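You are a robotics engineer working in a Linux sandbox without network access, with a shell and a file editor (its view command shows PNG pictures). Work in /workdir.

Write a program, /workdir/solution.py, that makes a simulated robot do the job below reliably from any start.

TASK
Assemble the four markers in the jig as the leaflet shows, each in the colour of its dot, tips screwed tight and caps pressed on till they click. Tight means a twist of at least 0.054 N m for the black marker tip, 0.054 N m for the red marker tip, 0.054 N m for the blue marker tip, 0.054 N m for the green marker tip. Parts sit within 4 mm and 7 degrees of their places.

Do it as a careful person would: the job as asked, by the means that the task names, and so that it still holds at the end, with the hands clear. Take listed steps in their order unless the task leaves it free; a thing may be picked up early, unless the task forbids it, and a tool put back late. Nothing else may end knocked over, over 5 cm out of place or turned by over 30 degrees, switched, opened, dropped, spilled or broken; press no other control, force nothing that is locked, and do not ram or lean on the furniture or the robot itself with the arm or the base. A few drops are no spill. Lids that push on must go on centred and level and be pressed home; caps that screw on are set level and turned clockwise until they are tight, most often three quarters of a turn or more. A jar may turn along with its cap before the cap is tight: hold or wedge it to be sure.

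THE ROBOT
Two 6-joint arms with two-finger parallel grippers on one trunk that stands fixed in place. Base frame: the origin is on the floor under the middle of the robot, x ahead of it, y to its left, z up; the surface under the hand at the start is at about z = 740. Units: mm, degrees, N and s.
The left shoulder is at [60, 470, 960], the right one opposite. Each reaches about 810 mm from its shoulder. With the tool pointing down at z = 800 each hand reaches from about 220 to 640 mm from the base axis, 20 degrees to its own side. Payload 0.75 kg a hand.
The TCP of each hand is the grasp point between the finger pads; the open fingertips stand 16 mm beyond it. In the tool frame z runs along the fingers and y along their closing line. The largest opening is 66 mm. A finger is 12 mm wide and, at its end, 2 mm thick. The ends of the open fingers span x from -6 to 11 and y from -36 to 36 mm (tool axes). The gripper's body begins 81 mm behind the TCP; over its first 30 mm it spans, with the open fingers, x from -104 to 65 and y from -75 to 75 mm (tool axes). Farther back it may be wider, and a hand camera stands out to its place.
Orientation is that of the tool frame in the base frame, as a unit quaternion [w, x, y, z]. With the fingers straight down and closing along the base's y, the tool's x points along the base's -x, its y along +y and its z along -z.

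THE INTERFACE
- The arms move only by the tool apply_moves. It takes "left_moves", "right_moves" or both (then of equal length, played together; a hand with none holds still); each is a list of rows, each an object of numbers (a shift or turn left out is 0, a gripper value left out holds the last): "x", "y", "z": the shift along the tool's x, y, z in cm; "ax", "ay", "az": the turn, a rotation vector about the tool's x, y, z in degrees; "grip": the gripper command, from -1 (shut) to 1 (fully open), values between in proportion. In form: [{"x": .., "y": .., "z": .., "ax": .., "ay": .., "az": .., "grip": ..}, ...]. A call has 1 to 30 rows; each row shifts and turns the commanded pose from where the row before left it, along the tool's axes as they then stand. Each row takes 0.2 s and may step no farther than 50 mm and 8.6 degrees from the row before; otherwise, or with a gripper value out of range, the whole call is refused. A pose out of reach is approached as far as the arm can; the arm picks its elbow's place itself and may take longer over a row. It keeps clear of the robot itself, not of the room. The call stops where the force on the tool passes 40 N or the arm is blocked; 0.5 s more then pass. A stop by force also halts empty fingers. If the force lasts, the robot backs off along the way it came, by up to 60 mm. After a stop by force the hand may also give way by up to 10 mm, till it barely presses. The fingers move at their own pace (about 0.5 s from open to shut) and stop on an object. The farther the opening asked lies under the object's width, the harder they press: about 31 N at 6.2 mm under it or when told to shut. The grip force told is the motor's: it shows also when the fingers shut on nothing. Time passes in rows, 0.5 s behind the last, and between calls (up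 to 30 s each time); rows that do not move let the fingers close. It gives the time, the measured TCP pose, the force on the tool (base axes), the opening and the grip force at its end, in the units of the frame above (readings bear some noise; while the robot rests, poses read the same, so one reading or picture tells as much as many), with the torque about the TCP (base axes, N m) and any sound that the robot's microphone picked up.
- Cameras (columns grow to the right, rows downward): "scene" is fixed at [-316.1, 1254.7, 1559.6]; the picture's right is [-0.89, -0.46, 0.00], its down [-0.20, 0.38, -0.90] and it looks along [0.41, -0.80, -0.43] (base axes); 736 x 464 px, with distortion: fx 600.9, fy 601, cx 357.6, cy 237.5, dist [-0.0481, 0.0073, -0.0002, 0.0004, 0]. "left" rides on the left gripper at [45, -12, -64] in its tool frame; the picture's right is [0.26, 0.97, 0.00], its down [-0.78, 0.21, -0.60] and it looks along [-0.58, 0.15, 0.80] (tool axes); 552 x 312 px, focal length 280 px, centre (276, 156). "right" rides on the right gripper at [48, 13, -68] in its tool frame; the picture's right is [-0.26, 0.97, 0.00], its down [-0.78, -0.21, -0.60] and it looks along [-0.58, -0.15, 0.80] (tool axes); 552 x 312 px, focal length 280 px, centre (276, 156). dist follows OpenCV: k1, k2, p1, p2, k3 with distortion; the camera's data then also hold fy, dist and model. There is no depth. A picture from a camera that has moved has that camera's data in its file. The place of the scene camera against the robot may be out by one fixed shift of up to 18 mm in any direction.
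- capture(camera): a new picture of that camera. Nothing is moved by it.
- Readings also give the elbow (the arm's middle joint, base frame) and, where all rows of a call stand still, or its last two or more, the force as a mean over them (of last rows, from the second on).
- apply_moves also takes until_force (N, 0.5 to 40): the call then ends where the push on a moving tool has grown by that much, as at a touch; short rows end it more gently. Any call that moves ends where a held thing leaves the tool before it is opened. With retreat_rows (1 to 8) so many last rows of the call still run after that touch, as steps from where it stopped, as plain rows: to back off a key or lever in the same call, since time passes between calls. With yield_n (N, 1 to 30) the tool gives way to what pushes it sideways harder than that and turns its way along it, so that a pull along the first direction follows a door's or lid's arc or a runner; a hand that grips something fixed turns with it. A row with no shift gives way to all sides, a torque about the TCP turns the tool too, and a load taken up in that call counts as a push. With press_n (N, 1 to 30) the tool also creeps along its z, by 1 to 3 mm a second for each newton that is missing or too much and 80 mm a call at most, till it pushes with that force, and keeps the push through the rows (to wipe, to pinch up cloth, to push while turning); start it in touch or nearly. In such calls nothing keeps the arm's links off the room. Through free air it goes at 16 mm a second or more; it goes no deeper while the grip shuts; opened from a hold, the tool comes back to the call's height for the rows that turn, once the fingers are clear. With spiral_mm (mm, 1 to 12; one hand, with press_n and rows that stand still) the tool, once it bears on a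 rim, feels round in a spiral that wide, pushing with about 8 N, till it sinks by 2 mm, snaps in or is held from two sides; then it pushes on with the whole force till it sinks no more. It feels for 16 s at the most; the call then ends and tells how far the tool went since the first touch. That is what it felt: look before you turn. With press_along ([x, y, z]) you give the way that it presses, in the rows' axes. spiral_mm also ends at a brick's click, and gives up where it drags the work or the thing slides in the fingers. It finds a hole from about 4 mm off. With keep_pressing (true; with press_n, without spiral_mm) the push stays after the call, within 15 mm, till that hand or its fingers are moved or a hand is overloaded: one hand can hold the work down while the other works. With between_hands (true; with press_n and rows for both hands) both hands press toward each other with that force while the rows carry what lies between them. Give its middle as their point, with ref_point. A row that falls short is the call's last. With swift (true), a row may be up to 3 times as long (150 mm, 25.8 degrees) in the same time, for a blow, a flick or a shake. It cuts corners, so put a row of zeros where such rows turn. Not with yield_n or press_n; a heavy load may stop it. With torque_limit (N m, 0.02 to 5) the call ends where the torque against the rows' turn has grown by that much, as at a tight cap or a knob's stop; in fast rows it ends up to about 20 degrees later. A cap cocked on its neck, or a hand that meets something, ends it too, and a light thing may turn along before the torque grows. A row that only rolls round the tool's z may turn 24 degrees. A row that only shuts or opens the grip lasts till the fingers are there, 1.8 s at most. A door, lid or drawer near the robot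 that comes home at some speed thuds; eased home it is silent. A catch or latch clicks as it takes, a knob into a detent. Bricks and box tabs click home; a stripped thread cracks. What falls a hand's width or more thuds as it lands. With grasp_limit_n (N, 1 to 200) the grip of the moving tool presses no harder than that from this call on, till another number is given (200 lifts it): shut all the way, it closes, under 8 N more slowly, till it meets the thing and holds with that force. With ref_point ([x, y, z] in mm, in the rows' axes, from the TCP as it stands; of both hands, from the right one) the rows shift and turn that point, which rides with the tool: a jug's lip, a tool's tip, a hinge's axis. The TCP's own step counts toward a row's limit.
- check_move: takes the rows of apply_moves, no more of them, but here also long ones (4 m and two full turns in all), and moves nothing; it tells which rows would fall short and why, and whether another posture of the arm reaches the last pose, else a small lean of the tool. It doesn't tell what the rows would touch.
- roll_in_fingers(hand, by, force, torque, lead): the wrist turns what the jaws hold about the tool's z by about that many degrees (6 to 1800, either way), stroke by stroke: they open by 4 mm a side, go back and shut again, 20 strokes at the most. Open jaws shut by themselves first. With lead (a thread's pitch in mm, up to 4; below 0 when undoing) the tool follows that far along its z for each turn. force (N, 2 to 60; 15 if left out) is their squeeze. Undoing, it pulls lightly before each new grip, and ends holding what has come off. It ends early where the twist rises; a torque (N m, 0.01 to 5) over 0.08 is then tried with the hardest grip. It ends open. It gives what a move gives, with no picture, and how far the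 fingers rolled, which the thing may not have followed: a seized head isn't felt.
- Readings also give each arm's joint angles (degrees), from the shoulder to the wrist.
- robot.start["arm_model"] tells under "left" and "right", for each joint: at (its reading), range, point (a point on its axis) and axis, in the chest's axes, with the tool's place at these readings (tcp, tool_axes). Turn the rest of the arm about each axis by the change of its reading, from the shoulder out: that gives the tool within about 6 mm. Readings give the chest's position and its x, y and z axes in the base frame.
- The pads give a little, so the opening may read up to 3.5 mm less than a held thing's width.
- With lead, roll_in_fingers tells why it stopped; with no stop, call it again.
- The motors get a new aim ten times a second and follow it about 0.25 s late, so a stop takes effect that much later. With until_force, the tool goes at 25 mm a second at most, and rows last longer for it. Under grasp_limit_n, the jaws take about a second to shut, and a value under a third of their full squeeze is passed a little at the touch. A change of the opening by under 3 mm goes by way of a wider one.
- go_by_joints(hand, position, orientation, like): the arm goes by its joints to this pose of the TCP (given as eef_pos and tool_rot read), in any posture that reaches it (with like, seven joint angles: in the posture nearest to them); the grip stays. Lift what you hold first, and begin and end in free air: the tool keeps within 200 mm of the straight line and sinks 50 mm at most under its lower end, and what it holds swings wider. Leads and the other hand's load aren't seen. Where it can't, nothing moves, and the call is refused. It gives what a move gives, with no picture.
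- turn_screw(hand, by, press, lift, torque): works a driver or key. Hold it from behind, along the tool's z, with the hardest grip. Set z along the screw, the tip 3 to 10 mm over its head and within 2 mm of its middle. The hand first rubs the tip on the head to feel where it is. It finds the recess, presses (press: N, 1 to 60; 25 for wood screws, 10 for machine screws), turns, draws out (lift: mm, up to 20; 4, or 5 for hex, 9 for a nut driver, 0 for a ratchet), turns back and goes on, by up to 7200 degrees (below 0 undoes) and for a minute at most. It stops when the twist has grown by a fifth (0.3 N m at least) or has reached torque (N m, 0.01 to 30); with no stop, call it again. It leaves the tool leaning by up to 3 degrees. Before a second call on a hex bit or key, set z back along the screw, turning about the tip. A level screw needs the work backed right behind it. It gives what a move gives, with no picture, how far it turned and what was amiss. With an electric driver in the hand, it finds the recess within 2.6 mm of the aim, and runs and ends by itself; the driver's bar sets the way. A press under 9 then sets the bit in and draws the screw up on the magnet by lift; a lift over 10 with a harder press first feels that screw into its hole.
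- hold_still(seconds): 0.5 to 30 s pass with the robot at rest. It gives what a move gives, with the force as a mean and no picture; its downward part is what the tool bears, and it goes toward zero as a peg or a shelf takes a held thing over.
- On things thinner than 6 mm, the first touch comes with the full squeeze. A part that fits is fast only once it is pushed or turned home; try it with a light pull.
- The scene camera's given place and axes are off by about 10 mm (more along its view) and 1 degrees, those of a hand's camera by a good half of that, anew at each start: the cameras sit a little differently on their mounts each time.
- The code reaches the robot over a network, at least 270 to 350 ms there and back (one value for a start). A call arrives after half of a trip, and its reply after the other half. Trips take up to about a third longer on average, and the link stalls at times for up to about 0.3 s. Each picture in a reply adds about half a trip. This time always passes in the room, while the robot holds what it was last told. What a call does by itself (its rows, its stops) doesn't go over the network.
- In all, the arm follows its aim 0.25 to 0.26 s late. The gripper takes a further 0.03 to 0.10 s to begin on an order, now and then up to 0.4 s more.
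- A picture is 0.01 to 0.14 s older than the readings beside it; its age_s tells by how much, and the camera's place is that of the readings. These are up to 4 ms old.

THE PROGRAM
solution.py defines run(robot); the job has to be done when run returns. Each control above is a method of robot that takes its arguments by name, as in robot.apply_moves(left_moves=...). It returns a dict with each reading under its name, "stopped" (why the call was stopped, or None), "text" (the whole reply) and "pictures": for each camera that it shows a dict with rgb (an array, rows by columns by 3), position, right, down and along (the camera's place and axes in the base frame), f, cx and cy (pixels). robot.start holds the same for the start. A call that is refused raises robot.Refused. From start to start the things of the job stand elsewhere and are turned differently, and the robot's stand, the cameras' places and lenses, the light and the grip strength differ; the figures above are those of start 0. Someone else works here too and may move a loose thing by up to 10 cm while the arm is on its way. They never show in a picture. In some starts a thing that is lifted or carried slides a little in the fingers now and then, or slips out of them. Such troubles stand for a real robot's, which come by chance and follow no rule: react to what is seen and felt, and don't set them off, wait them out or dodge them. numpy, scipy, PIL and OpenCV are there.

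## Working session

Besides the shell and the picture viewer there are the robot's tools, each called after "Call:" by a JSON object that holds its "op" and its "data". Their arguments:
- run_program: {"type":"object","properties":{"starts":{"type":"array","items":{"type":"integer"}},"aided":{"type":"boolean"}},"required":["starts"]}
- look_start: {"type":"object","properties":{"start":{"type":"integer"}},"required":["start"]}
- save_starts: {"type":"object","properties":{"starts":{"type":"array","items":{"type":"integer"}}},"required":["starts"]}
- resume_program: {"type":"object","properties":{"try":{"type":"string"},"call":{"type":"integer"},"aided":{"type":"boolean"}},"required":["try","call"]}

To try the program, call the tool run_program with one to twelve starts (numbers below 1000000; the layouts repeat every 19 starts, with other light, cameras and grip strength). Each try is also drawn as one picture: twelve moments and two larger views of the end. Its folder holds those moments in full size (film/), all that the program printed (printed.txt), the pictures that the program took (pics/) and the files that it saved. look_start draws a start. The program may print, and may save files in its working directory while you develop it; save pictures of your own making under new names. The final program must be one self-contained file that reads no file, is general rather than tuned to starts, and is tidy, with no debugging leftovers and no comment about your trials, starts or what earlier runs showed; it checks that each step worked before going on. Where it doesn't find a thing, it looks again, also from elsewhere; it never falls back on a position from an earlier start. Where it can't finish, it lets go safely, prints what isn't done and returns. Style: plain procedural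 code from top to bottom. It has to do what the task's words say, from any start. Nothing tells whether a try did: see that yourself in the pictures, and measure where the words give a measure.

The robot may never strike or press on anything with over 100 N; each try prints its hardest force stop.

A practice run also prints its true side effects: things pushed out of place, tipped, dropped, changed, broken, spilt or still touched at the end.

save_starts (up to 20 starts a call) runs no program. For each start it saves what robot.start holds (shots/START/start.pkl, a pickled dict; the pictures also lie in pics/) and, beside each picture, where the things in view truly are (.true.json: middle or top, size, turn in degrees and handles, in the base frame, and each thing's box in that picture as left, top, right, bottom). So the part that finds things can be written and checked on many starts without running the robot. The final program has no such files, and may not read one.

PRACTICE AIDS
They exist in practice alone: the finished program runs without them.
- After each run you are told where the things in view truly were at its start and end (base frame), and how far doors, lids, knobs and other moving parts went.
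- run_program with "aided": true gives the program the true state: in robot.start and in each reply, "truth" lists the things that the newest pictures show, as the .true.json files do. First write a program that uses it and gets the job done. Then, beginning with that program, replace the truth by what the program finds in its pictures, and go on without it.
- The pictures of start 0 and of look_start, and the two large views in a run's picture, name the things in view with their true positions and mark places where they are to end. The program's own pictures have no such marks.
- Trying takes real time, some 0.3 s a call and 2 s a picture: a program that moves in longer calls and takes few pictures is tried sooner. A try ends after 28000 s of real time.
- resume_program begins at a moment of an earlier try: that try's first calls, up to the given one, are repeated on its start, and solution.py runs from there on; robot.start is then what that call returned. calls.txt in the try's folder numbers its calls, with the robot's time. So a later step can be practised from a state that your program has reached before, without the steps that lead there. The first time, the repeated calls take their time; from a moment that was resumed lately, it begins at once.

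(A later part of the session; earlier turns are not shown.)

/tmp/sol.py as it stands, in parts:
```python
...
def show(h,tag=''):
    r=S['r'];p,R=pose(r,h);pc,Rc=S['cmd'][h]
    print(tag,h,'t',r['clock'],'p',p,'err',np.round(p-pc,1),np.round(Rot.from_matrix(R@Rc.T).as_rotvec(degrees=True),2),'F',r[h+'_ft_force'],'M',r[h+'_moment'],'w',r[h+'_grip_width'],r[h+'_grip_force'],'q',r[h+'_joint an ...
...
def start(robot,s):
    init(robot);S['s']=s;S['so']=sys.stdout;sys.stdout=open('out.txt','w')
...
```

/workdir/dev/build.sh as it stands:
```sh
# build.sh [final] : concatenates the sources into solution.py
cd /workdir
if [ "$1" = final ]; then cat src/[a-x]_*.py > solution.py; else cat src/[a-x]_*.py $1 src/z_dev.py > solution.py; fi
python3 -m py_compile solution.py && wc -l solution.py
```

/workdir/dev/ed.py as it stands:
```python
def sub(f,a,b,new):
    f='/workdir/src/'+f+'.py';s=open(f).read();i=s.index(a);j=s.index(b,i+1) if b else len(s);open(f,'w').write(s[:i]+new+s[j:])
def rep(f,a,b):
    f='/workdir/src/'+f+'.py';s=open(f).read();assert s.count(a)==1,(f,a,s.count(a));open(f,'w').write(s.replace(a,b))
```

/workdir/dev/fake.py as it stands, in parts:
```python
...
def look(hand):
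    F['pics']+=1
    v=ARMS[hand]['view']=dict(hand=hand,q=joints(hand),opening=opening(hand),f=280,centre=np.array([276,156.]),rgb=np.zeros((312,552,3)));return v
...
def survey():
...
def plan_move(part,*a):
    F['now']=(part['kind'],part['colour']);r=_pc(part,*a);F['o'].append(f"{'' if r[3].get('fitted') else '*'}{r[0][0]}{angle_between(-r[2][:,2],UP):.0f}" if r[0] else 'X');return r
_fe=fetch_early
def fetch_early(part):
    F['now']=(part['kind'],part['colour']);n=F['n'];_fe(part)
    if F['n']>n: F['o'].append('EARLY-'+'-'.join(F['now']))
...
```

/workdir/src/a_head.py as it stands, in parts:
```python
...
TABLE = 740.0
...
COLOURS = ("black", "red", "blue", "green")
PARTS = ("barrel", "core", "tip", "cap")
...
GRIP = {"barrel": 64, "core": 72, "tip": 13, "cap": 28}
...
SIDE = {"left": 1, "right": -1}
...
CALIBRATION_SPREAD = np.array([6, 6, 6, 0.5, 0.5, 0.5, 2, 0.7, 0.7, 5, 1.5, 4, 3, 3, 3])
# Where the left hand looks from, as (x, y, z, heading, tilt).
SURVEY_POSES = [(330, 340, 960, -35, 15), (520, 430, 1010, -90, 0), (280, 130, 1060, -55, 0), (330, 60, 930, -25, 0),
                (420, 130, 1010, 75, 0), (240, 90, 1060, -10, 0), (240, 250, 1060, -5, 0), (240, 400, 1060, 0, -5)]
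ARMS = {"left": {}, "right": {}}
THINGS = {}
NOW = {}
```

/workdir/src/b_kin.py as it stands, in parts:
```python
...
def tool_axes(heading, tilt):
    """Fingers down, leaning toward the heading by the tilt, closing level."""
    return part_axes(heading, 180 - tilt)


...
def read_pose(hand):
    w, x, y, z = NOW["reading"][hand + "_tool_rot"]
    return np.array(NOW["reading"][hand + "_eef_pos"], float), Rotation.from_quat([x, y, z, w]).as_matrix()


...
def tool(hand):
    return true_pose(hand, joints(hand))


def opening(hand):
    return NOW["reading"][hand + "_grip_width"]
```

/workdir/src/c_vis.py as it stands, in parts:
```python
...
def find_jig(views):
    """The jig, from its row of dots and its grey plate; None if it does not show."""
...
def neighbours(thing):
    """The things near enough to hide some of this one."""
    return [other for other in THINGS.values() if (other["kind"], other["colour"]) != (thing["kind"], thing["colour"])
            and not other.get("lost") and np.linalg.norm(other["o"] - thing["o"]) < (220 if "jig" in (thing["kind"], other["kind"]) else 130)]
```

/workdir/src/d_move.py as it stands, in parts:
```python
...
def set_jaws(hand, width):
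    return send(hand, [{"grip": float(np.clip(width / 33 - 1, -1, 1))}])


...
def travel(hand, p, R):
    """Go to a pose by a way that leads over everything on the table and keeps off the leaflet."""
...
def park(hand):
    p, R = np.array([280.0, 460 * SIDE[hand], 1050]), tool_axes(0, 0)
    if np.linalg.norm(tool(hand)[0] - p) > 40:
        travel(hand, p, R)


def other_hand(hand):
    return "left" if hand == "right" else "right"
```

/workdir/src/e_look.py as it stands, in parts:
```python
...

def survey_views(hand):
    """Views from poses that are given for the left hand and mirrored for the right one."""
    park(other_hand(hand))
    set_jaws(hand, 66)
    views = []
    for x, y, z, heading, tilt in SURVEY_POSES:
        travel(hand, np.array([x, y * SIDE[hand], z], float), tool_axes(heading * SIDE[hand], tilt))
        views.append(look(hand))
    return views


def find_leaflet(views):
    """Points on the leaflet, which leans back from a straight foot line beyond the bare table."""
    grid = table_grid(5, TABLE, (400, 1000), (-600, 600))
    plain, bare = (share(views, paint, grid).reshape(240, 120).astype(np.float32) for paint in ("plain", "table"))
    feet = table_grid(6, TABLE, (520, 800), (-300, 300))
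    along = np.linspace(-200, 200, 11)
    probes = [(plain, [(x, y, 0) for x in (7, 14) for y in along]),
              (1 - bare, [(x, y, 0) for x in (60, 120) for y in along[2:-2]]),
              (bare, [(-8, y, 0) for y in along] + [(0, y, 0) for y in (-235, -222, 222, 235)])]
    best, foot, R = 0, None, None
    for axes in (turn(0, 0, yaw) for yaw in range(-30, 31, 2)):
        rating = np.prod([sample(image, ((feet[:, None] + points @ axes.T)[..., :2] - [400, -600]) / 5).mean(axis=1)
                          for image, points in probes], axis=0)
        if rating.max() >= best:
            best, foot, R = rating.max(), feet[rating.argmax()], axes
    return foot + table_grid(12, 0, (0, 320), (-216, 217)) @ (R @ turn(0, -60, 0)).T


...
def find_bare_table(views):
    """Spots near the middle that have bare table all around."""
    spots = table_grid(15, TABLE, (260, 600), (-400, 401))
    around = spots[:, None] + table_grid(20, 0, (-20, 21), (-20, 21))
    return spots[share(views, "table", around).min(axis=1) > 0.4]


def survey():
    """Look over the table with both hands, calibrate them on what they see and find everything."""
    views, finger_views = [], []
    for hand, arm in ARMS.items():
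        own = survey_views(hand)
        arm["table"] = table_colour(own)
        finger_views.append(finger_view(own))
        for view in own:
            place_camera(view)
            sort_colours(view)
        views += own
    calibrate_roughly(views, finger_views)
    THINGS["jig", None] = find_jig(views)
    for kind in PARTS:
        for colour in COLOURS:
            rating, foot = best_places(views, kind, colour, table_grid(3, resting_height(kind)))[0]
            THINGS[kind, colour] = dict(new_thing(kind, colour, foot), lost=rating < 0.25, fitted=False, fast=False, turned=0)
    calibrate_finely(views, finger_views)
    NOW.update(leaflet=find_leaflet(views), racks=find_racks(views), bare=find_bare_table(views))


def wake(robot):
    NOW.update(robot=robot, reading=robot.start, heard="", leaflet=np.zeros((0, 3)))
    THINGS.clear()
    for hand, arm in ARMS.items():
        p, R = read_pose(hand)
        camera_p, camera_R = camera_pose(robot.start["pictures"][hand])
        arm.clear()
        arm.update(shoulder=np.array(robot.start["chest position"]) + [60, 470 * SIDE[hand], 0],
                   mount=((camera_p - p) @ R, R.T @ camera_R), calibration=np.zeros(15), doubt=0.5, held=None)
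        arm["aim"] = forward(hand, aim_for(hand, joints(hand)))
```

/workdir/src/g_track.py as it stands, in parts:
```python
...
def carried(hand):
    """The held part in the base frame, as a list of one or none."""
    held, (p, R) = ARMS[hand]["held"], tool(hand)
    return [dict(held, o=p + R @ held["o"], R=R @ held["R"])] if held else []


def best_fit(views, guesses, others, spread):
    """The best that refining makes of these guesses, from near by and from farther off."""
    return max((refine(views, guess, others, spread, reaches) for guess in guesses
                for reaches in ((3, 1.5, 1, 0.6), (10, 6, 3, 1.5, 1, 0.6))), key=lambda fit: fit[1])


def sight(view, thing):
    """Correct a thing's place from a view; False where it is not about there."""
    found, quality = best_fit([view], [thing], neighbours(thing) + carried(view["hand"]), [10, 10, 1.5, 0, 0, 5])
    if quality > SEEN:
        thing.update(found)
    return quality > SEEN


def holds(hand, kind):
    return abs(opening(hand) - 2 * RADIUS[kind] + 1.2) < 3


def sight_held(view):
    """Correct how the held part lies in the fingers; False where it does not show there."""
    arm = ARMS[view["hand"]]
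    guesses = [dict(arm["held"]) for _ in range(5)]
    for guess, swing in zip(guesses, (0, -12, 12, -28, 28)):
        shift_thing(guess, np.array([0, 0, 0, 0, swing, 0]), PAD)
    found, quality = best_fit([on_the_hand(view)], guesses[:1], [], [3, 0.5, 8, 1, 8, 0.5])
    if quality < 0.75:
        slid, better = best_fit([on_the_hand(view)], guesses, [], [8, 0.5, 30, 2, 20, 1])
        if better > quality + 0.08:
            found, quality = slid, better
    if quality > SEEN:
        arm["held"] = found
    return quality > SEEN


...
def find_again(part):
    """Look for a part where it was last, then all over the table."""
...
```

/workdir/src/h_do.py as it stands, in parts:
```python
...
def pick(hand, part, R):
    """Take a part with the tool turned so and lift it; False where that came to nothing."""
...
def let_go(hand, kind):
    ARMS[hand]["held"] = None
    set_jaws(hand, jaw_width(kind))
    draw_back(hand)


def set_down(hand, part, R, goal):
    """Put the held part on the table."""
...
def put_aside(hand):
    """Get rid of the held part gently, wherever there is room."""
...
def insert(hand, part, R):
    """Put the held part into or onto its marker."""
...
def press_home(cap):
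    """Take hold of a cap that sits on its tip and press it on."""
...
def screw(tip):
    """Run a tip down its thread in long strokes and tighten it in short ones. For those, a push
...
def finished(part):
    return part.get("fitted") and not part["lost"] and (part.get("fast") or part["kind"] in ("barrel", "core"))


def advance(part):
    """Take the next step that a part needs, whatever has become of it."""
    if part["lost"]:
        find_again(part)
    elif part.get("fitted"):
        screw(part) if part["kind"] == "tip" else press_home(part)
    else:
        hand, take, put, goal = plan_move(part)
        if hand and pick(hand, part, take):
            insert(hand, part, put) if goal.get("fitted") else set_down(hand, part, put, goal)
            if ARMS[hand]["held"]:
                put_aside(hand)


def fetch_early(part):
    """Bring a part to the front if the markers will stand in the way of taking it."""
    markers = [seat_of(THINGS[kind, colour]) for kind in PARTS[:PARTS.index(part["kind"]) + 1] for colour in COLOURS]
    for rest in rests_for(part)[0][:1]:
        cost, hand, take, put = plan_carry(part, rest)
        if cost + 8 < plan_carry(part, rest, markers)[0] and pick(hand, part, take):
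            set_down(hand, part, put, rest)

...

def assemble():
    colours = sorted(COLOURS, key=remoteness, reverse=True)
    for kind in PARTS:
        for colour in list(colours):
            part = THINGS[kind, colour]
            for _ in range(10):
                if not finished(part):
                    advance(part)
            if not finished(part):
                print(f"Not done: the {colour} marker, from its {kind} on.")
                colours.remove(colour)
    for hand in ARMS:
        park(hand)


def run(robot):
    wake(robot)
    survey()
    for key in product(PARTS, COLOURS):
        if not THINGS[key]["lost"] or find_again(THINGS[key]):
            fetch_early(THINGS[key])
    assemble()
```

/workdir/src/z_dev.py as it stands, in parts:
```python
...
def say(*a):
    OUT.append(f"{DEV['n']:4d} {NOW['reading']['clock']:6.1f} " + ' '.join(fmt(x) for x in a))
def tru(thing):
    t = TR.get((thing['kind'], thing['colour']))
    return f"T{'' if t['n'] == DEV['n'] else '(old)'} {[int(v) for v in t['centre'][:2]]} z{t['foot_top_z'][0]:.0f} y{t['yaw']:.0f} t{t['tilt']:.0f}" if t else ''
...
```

View /workdir/dev/m.png

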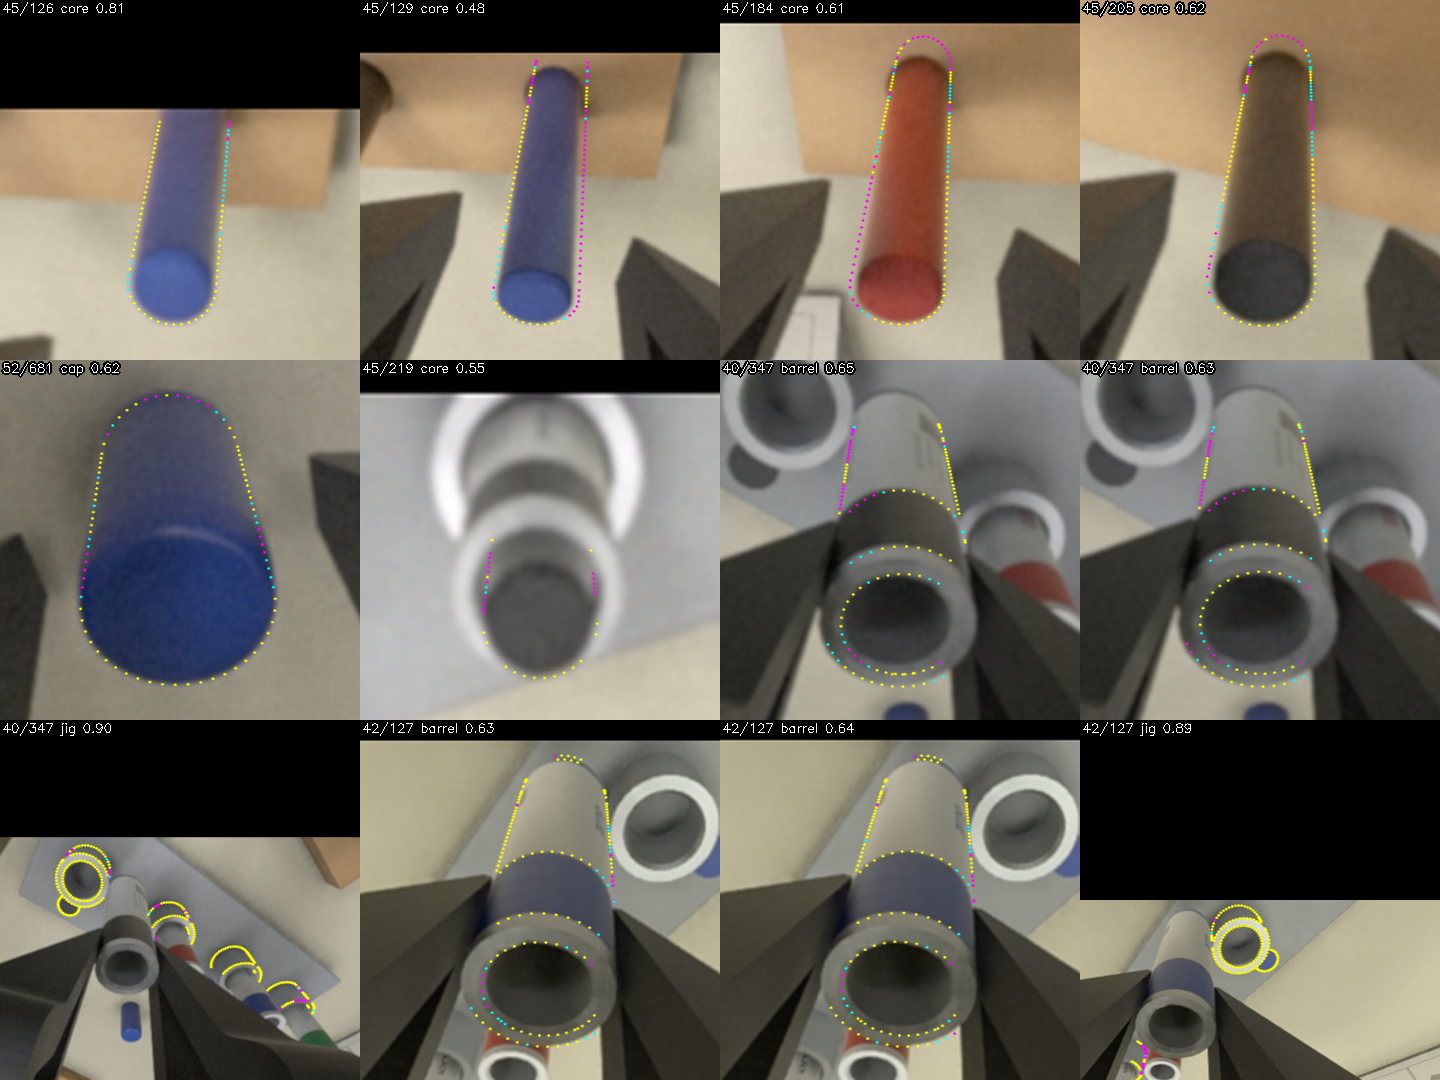

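```bash
cd /workdir && python3 - <<'E'
exec(open('dev/ed.py').read())
rep('g_track','''    found, quality = best_fit([view], [thing], neighbours(thing) + carried(view["hand"]), [10, 10, 1.5, 0, 0, 5])''',
'''    height = 1.5 if thing.get("fitted", True) else 4
    found, quality = best_fit([view], [thing], neighbours(thing) + carried(view["hand"]), [10, 10, height, 0, 0, 5])''')
rep('g_track','[3, 0.5, 8, 1, 8, 0.5]','[3, 1, 8, 1.5, 8, 1]')
rep('g_track','[8, 0.5, 30, 2, 20, 1]','[8, 2, 30, 3, 20, 3]')
sub('e_look','def survey_views(','def find_leaflet(','''def survey_views(hand):
    """Views over the table, each round of them from slightly different places."""
    park(other_hand(hand))
    set_jaws(hand, 66)
    views, aside = [], (0, -1, 1)[ARMS[hand]["rounds"] % 3]
    ARMS[hand]["rounds"] += 1
    for x, y, z, heading, tilt in SURVEY_POSES:
        R = tool_axes((heading + 25 * aside) * SIDE[hand], tilt)
        travel(hand, np.array([x, (y + 20 * abs(aside)) * SIDE[hand], z], float), R)
        views.append(look(hand))
    return views


''')
rep('e_look','doubt=0.5, held=None)','doubt=0.5, rounds=0, held=None)')
rep('e_look','''find everything."""''','''find everything;
    False where the jig does not show."""''')
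rep('e_look','''    THINGS["jig", None] = find_jig(views)
''','''    jig = find_jig(views)
    if not jig:
        return False
    THINGS["jig", None] = jig
''')
rep('e_look','''bare=find_bare_table(views))
''','''bare=find_bare_table(views))
    return True
''')
rep('a_head','# Where the left hand looks from, as (x, y, z, heading, tilt).','# Where the left hand looks from, as (x, y, z, heading, tilt); the right one mirrors it.')
sub('h_do','def advance(','def fetch_early(','''def advance(part):
    """Take the next step that a part needs, whatever has become of it."""
    if part["lost"]:
        find_again(part)
    elif part["fitted"] and part["kind"] == "tip":
        screw(part)
    elif part["fitted"]:
        press_home(part)
    else:
        hand, take, put, goal = plan_move(part)
        if not hand or not pick(hand, part, take):
            return
        if goal.get("fitted"):
            insert(hand, part, put)
        else:
            set_down(hand, part, put, goal)
        if ARMS[hand]["held"]:
            put_aside(hand)


''')
sub('h_do','def assemble(',None,'''def assemble():
    """Follow the leaflet: all barrels, then the cores, the tips and the caps."""
    colours = sorted(COLOURS, key=remoteness, reverse=True)
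    for kind in PARTS:
        for colour in colours:
            for _ in range(12):
                if not finished(THINGS[kind, colour]):
                    advance(THINGS[kind, colour])
        colours = [colour for colour in colours if finished(THINGS[kind, colour])]


def run(robot):
    wake(robot)
    try:
        if any(survey() for _ in range(3)):
            for key in product(PARTS, COLOURS):
                if not THINGS[key]["lost"] or find_again(THINGS[key]):
                    fetch_early(THINGS[key])
            assemble()
        else:
            print("The jig is nowhere to be seen.")
    except (robot.Refused, ValueError) as trouble:
        print("Stopped early:", trouble)
        for hand, arm in ARMS.items():
            arm.update(aim=read_pose(hand), doubt=1)
            if arm["held"]:
                put_aside(hand)
            let_go(hand, "cap")
    for hand in ARMS:
        park(hand)
    for kind, colour in product(PARTS, COLOURS):
        if not finished(THINGS.get((kind, colour), {})):
            print(f"Not done: the {colour} marker's {kind}.")
''')
E
cat > dev/drop.py <<'E'


# dev only: lets each part fall once on its way
DROPPED = set(); RNG = {}
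_send = send
def send(hand, rows):
    held = ARMS[hand]["held"]
    rng = RNG.setdefault(0, np.random.default_rng(int(abs(NOW["robot"].start["left_eef_pos"][0]) * 10)))
    if held and len(rows) > 6 and (held["kind"], held["colour"]) not in DROPPED and holds(hand, held["kind"]):
        low = tool(hand)[0][2] < TABLE + GRIP[held["kind"]] + 30
        if not low or rng.random() < 0.3:
            DROPPED.add((held["kind"], held["colour"]))
            if rng.random() < 0.3:
                k = rng.integers(2, len(rows) - 2)
                _send(hand, rows[:k] + [{"grip": (opening(hand) + 6) / 33 - 1}, {"grip": -1}])
                say('DROP', held, tool(hand)[0], tru(held))
                ARMS[hand].update(aim=read_pose(hand), doubt=1)
                return False
    return _send(hand, rows)
E
sh dev/build.sh dev/drop.py; python3 dev/fake.py 3 | cut -c1-200
```

```text
1546 solution.py
The jig is nowhere to be seen.
Not done: the black marker's barrel.
Not done: the red marker's barrel.
Not done: the blue marker's barrel.
Not done: the green marker's barrel.
Not done: the black marker's core.
Not done: the red marker's core.
Not done: the blue marker's core.
Not done: the green marker's core.
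Not done: the black marker's tip.
Not done: the red marker's tip.
Not done: the blue marker's tip.
Not done: the green marker's tip.
Not done: the black marker's cap.
Not done: the red marker's cap.
Not done: the blue marker's cap.
Not done: the green marker's cap.
3 cpu 1 t 204 calls 61 pics 48 (np.float64(92.0), ('barrel', 'black')) 0 []
```

```bash
cd /workdir && ls && wc -l src/* && cat dev/build.sh && cat dev/drop.py && cat dev/fake.py
```

```text
__pycache__
dev
pics
runs
shots
solution.py
src
start0
  106 src/a_head.py
   76 src/b_kin.py
  410 src/c_vis.py
  175 src/d_move.py
   90 src/e_look.py
  117 src/f_plan.py
  141 src/g_track.py
  320 src/h_do.py
   92 src/z_dev.py
 1527 total
# build.sh [final] : concatenates the sources into solution.py
cd /workdir
if [ "$1" = final ]; then cat src/[a-x]_*.py > solution.py; else cat src/[a-x]_*.py $1 src/z_dev.py > solution.py; fi
python3 -m py_compile solution.py && wc -l solution.py


# dev only: lets each part fall once on its way
DROPPED = set(); RNG = {}
_send = send
def send(hand, rows):
    held = ARMS[hand]["held"]
    rng = RNG.setdefault(0, np.random.default_rng(int(abs(NOW["robot"].start["left_eef_pos"][0]) * 10)))
    if held and len(rows) > 6 and (held["kind"], held["colour"]) not in DROPPED and holds(hand, held["kind"]):
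        low = tool(hand)[0][2] < TABLE + GRIP[held["kind"]] + 30
        if not low or rng.random() < 0.3:
            DROPPED.add((held["kind"], held["colour"]))
            if rng.random() < 0.3:
                k = rng.integers(2, len(rows) - 2)
                _send(hand, rows[:k] + [{"grip": (opening(hand) + 6) / 33 - 1}, {"grip": -1}])
                say('DROP', held, tool(hand)[0], tru(held))
                ARMS[hand].update(aim=read_pose(hand), doubt=1)
                return False
    return _send(hand, rows)
# a kinematic stand-in for the robot, with the true layout in place of vision: finds crashes, reach and clearance faults
import sys,glob,pickle,types,time,traceback
for f in sorted(glob.glob('/workdir/src/[a-x]_*.py')): exec(compile(open(f).read(),f,'exec'))
np.set_printoptions(suppress=True,linewidth=220,precision=1)
TRUTH=pickle.load(open('/workdir/dev/truth.pkl','rb'))
try: LEAF=pickle.load(open('/workdir/dev/leaf.pkl','rb'))
except Exception: LEAF={}
F={}
def apply_moves(**kw):
    (k,rows),=kw.items();h=k[:-6];r=dict(F['r']);p,R=F[h];assert 0<len(rows)<=30
    for row in rows:
        d=np.array([row.get(a,0) for a in 'xyz'])*10;s=np.array([row.get(a,0) for a in ('ax','ay','az')],float)
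        assert np.linalg.norm(d)<=50 and (np.linalg.norm(s)<=8.6 or (not d.any() and not s[:2].any() and abs(s[2])<=24)),row
        q0=inverse(h,p,R);p=p+R@d;R=R@turn(*s);q=inverse(h,p,R);F['t']+=.2
        if abs(q-q0).max()>30 or q[2]<8 or q[4]<6: F['warn'].append(f'joints {F["now"]} {q0} {q}')
        if 'grip' in row: r[h+'_grip_width']=max(33*(row['grip']+1),2*RADIUS[F['now'][0]]-1.2)
        if 'racks' in NOW:
            if F.get('key')!=(key:=str([(t.get('lost'),t.get('fitted')) for t in THINGS.values()])+str(F['now'])): F['key']=key;F['room']=obstacles(THINGS[F['now']],*marker(F['now'][1]))
            c=clearance(F['room'],*forward(h,q),r[h+'_grip_width'])
            if c<F['c'][0]: F['c']=(round(c,1),F['now'])
    F[h]=(p,R);F['t']+=.9;F['n']+=1;q=q1=inverse(h,p,R)
    p,R=forward(h,q1);x=Rotation.from_matrix(R).as_quat();r[h+'_eef_pos']=p.round(1);r[h+'_tool_rot']=x[[3,0,1,2]].round(3);r[h+'_moment']=[0,0,.11];r['heard']='snap';F['r']=r
    return r
def look(hand):
    F['pics']+=1
    v=ARMS[hand]['view']=dict(hand=hand,q=joints(hand),opening=opening(hand),f=280,centre=np.array([276,156.]),rgb=np.zeros((312,552,3)));return v
sight=lambda *a,**k:True
sight_held=lambda *a,**k:True
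thread_gap=lambda *a:0
def survey():
    for h in ARMS:
        survey_views(h)
    T=TRUTH[F['s']];rk=[np.zeros((0,3))]
    for n,t in T.items():
        w=n.split()
        if w[-1]=='jig': THINGS['jig',None]=new_thing('jig',None,[*t['centre'][:2],TABLE],turn(0,0,t['yaw']))
        elif w[-1] in PARTS: THINGS[w[-1],w[0]]=dict(new_thing(w[-1],w[0],[*t['centre'][:2],resting_height(w[-1])]),lost=False,fitted=False,fast=False,turned=0)
    for k in PARTS:
        for i,c in enumerate(COLOURS): THINGS.setdefault((k,c),dict(new_thing(k,c,[300+60*i,650*(1 if k in PARTS[:2] else -1),TABLE]),lost=False,fitted=False,fast=False,turned=0))
    lf,rk,bare=LEAF.get(F['s'],(np.array([[900.,0,740]]),np.zeros((0,3)),table_grid(15,TABLE,(290,600),(-130,131))))
    NOW.update(leaflet=lf,racks=rk,bare=bare)
_pc=plan_move;_ps=plan_strokes;STIFFNESS=STIFFNESS*1000;SAG=SAG*0;FRICTION=FRICTION*0;RUB=RUB*0
def plan_move(part,*a):
    F['now']=(part['kind'],part['colour']);r=_pc(part,*a);F['o'].append(f"{'' if r[3].get('fitted') else '*'}{r[0][0]}{angle_between(-r[2][:,2],UP):.0f}" if r[0] else 'X');return r
_fe=fetch_early
def fetch_early(part):
    F['now']=(part['kind'],part['colour']);n=F['n'];_fe(part)
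    if F['n']>n: F['o'].append('EARLY-'+'-'.join(F['now']))
def plan_strokes(t):
    r=_ps(t);F['o'].append(f"[{r[0][0]}{r[1]}:{r[2][0]-r[2][-1]:.0f}]" if r[0] else '[X]');return r
if __name__=='__main__':
  for s in map(int,sys.argv[1:]):
    st=pickle.load(open(f'/workdir/shots/{s}/start.pkl','rb'));F.update(r=st,s=s,t=0,n=0,pics=0,o=[],warn=[],now=('barrel','black'),c=(99,),key=None);NOW.clear();NOW['reading']=st
    for h in ARMS: F[h]=read_pose(h)
    t=time.time()
    try: run(types.SimpleNamespace(start=st,apply_moves=apply_moves,Refused=KeyboardInterrupt))
    except Exception: traceback.print_exc()
    print(s,f"cpu {time.time()-t:.0f} t {F['t']:.0f} calls {F['n']} pics {F['pics']}",F['c'],*F['o'],len(F['warn']),F['warn'][:1],flush=True)
```

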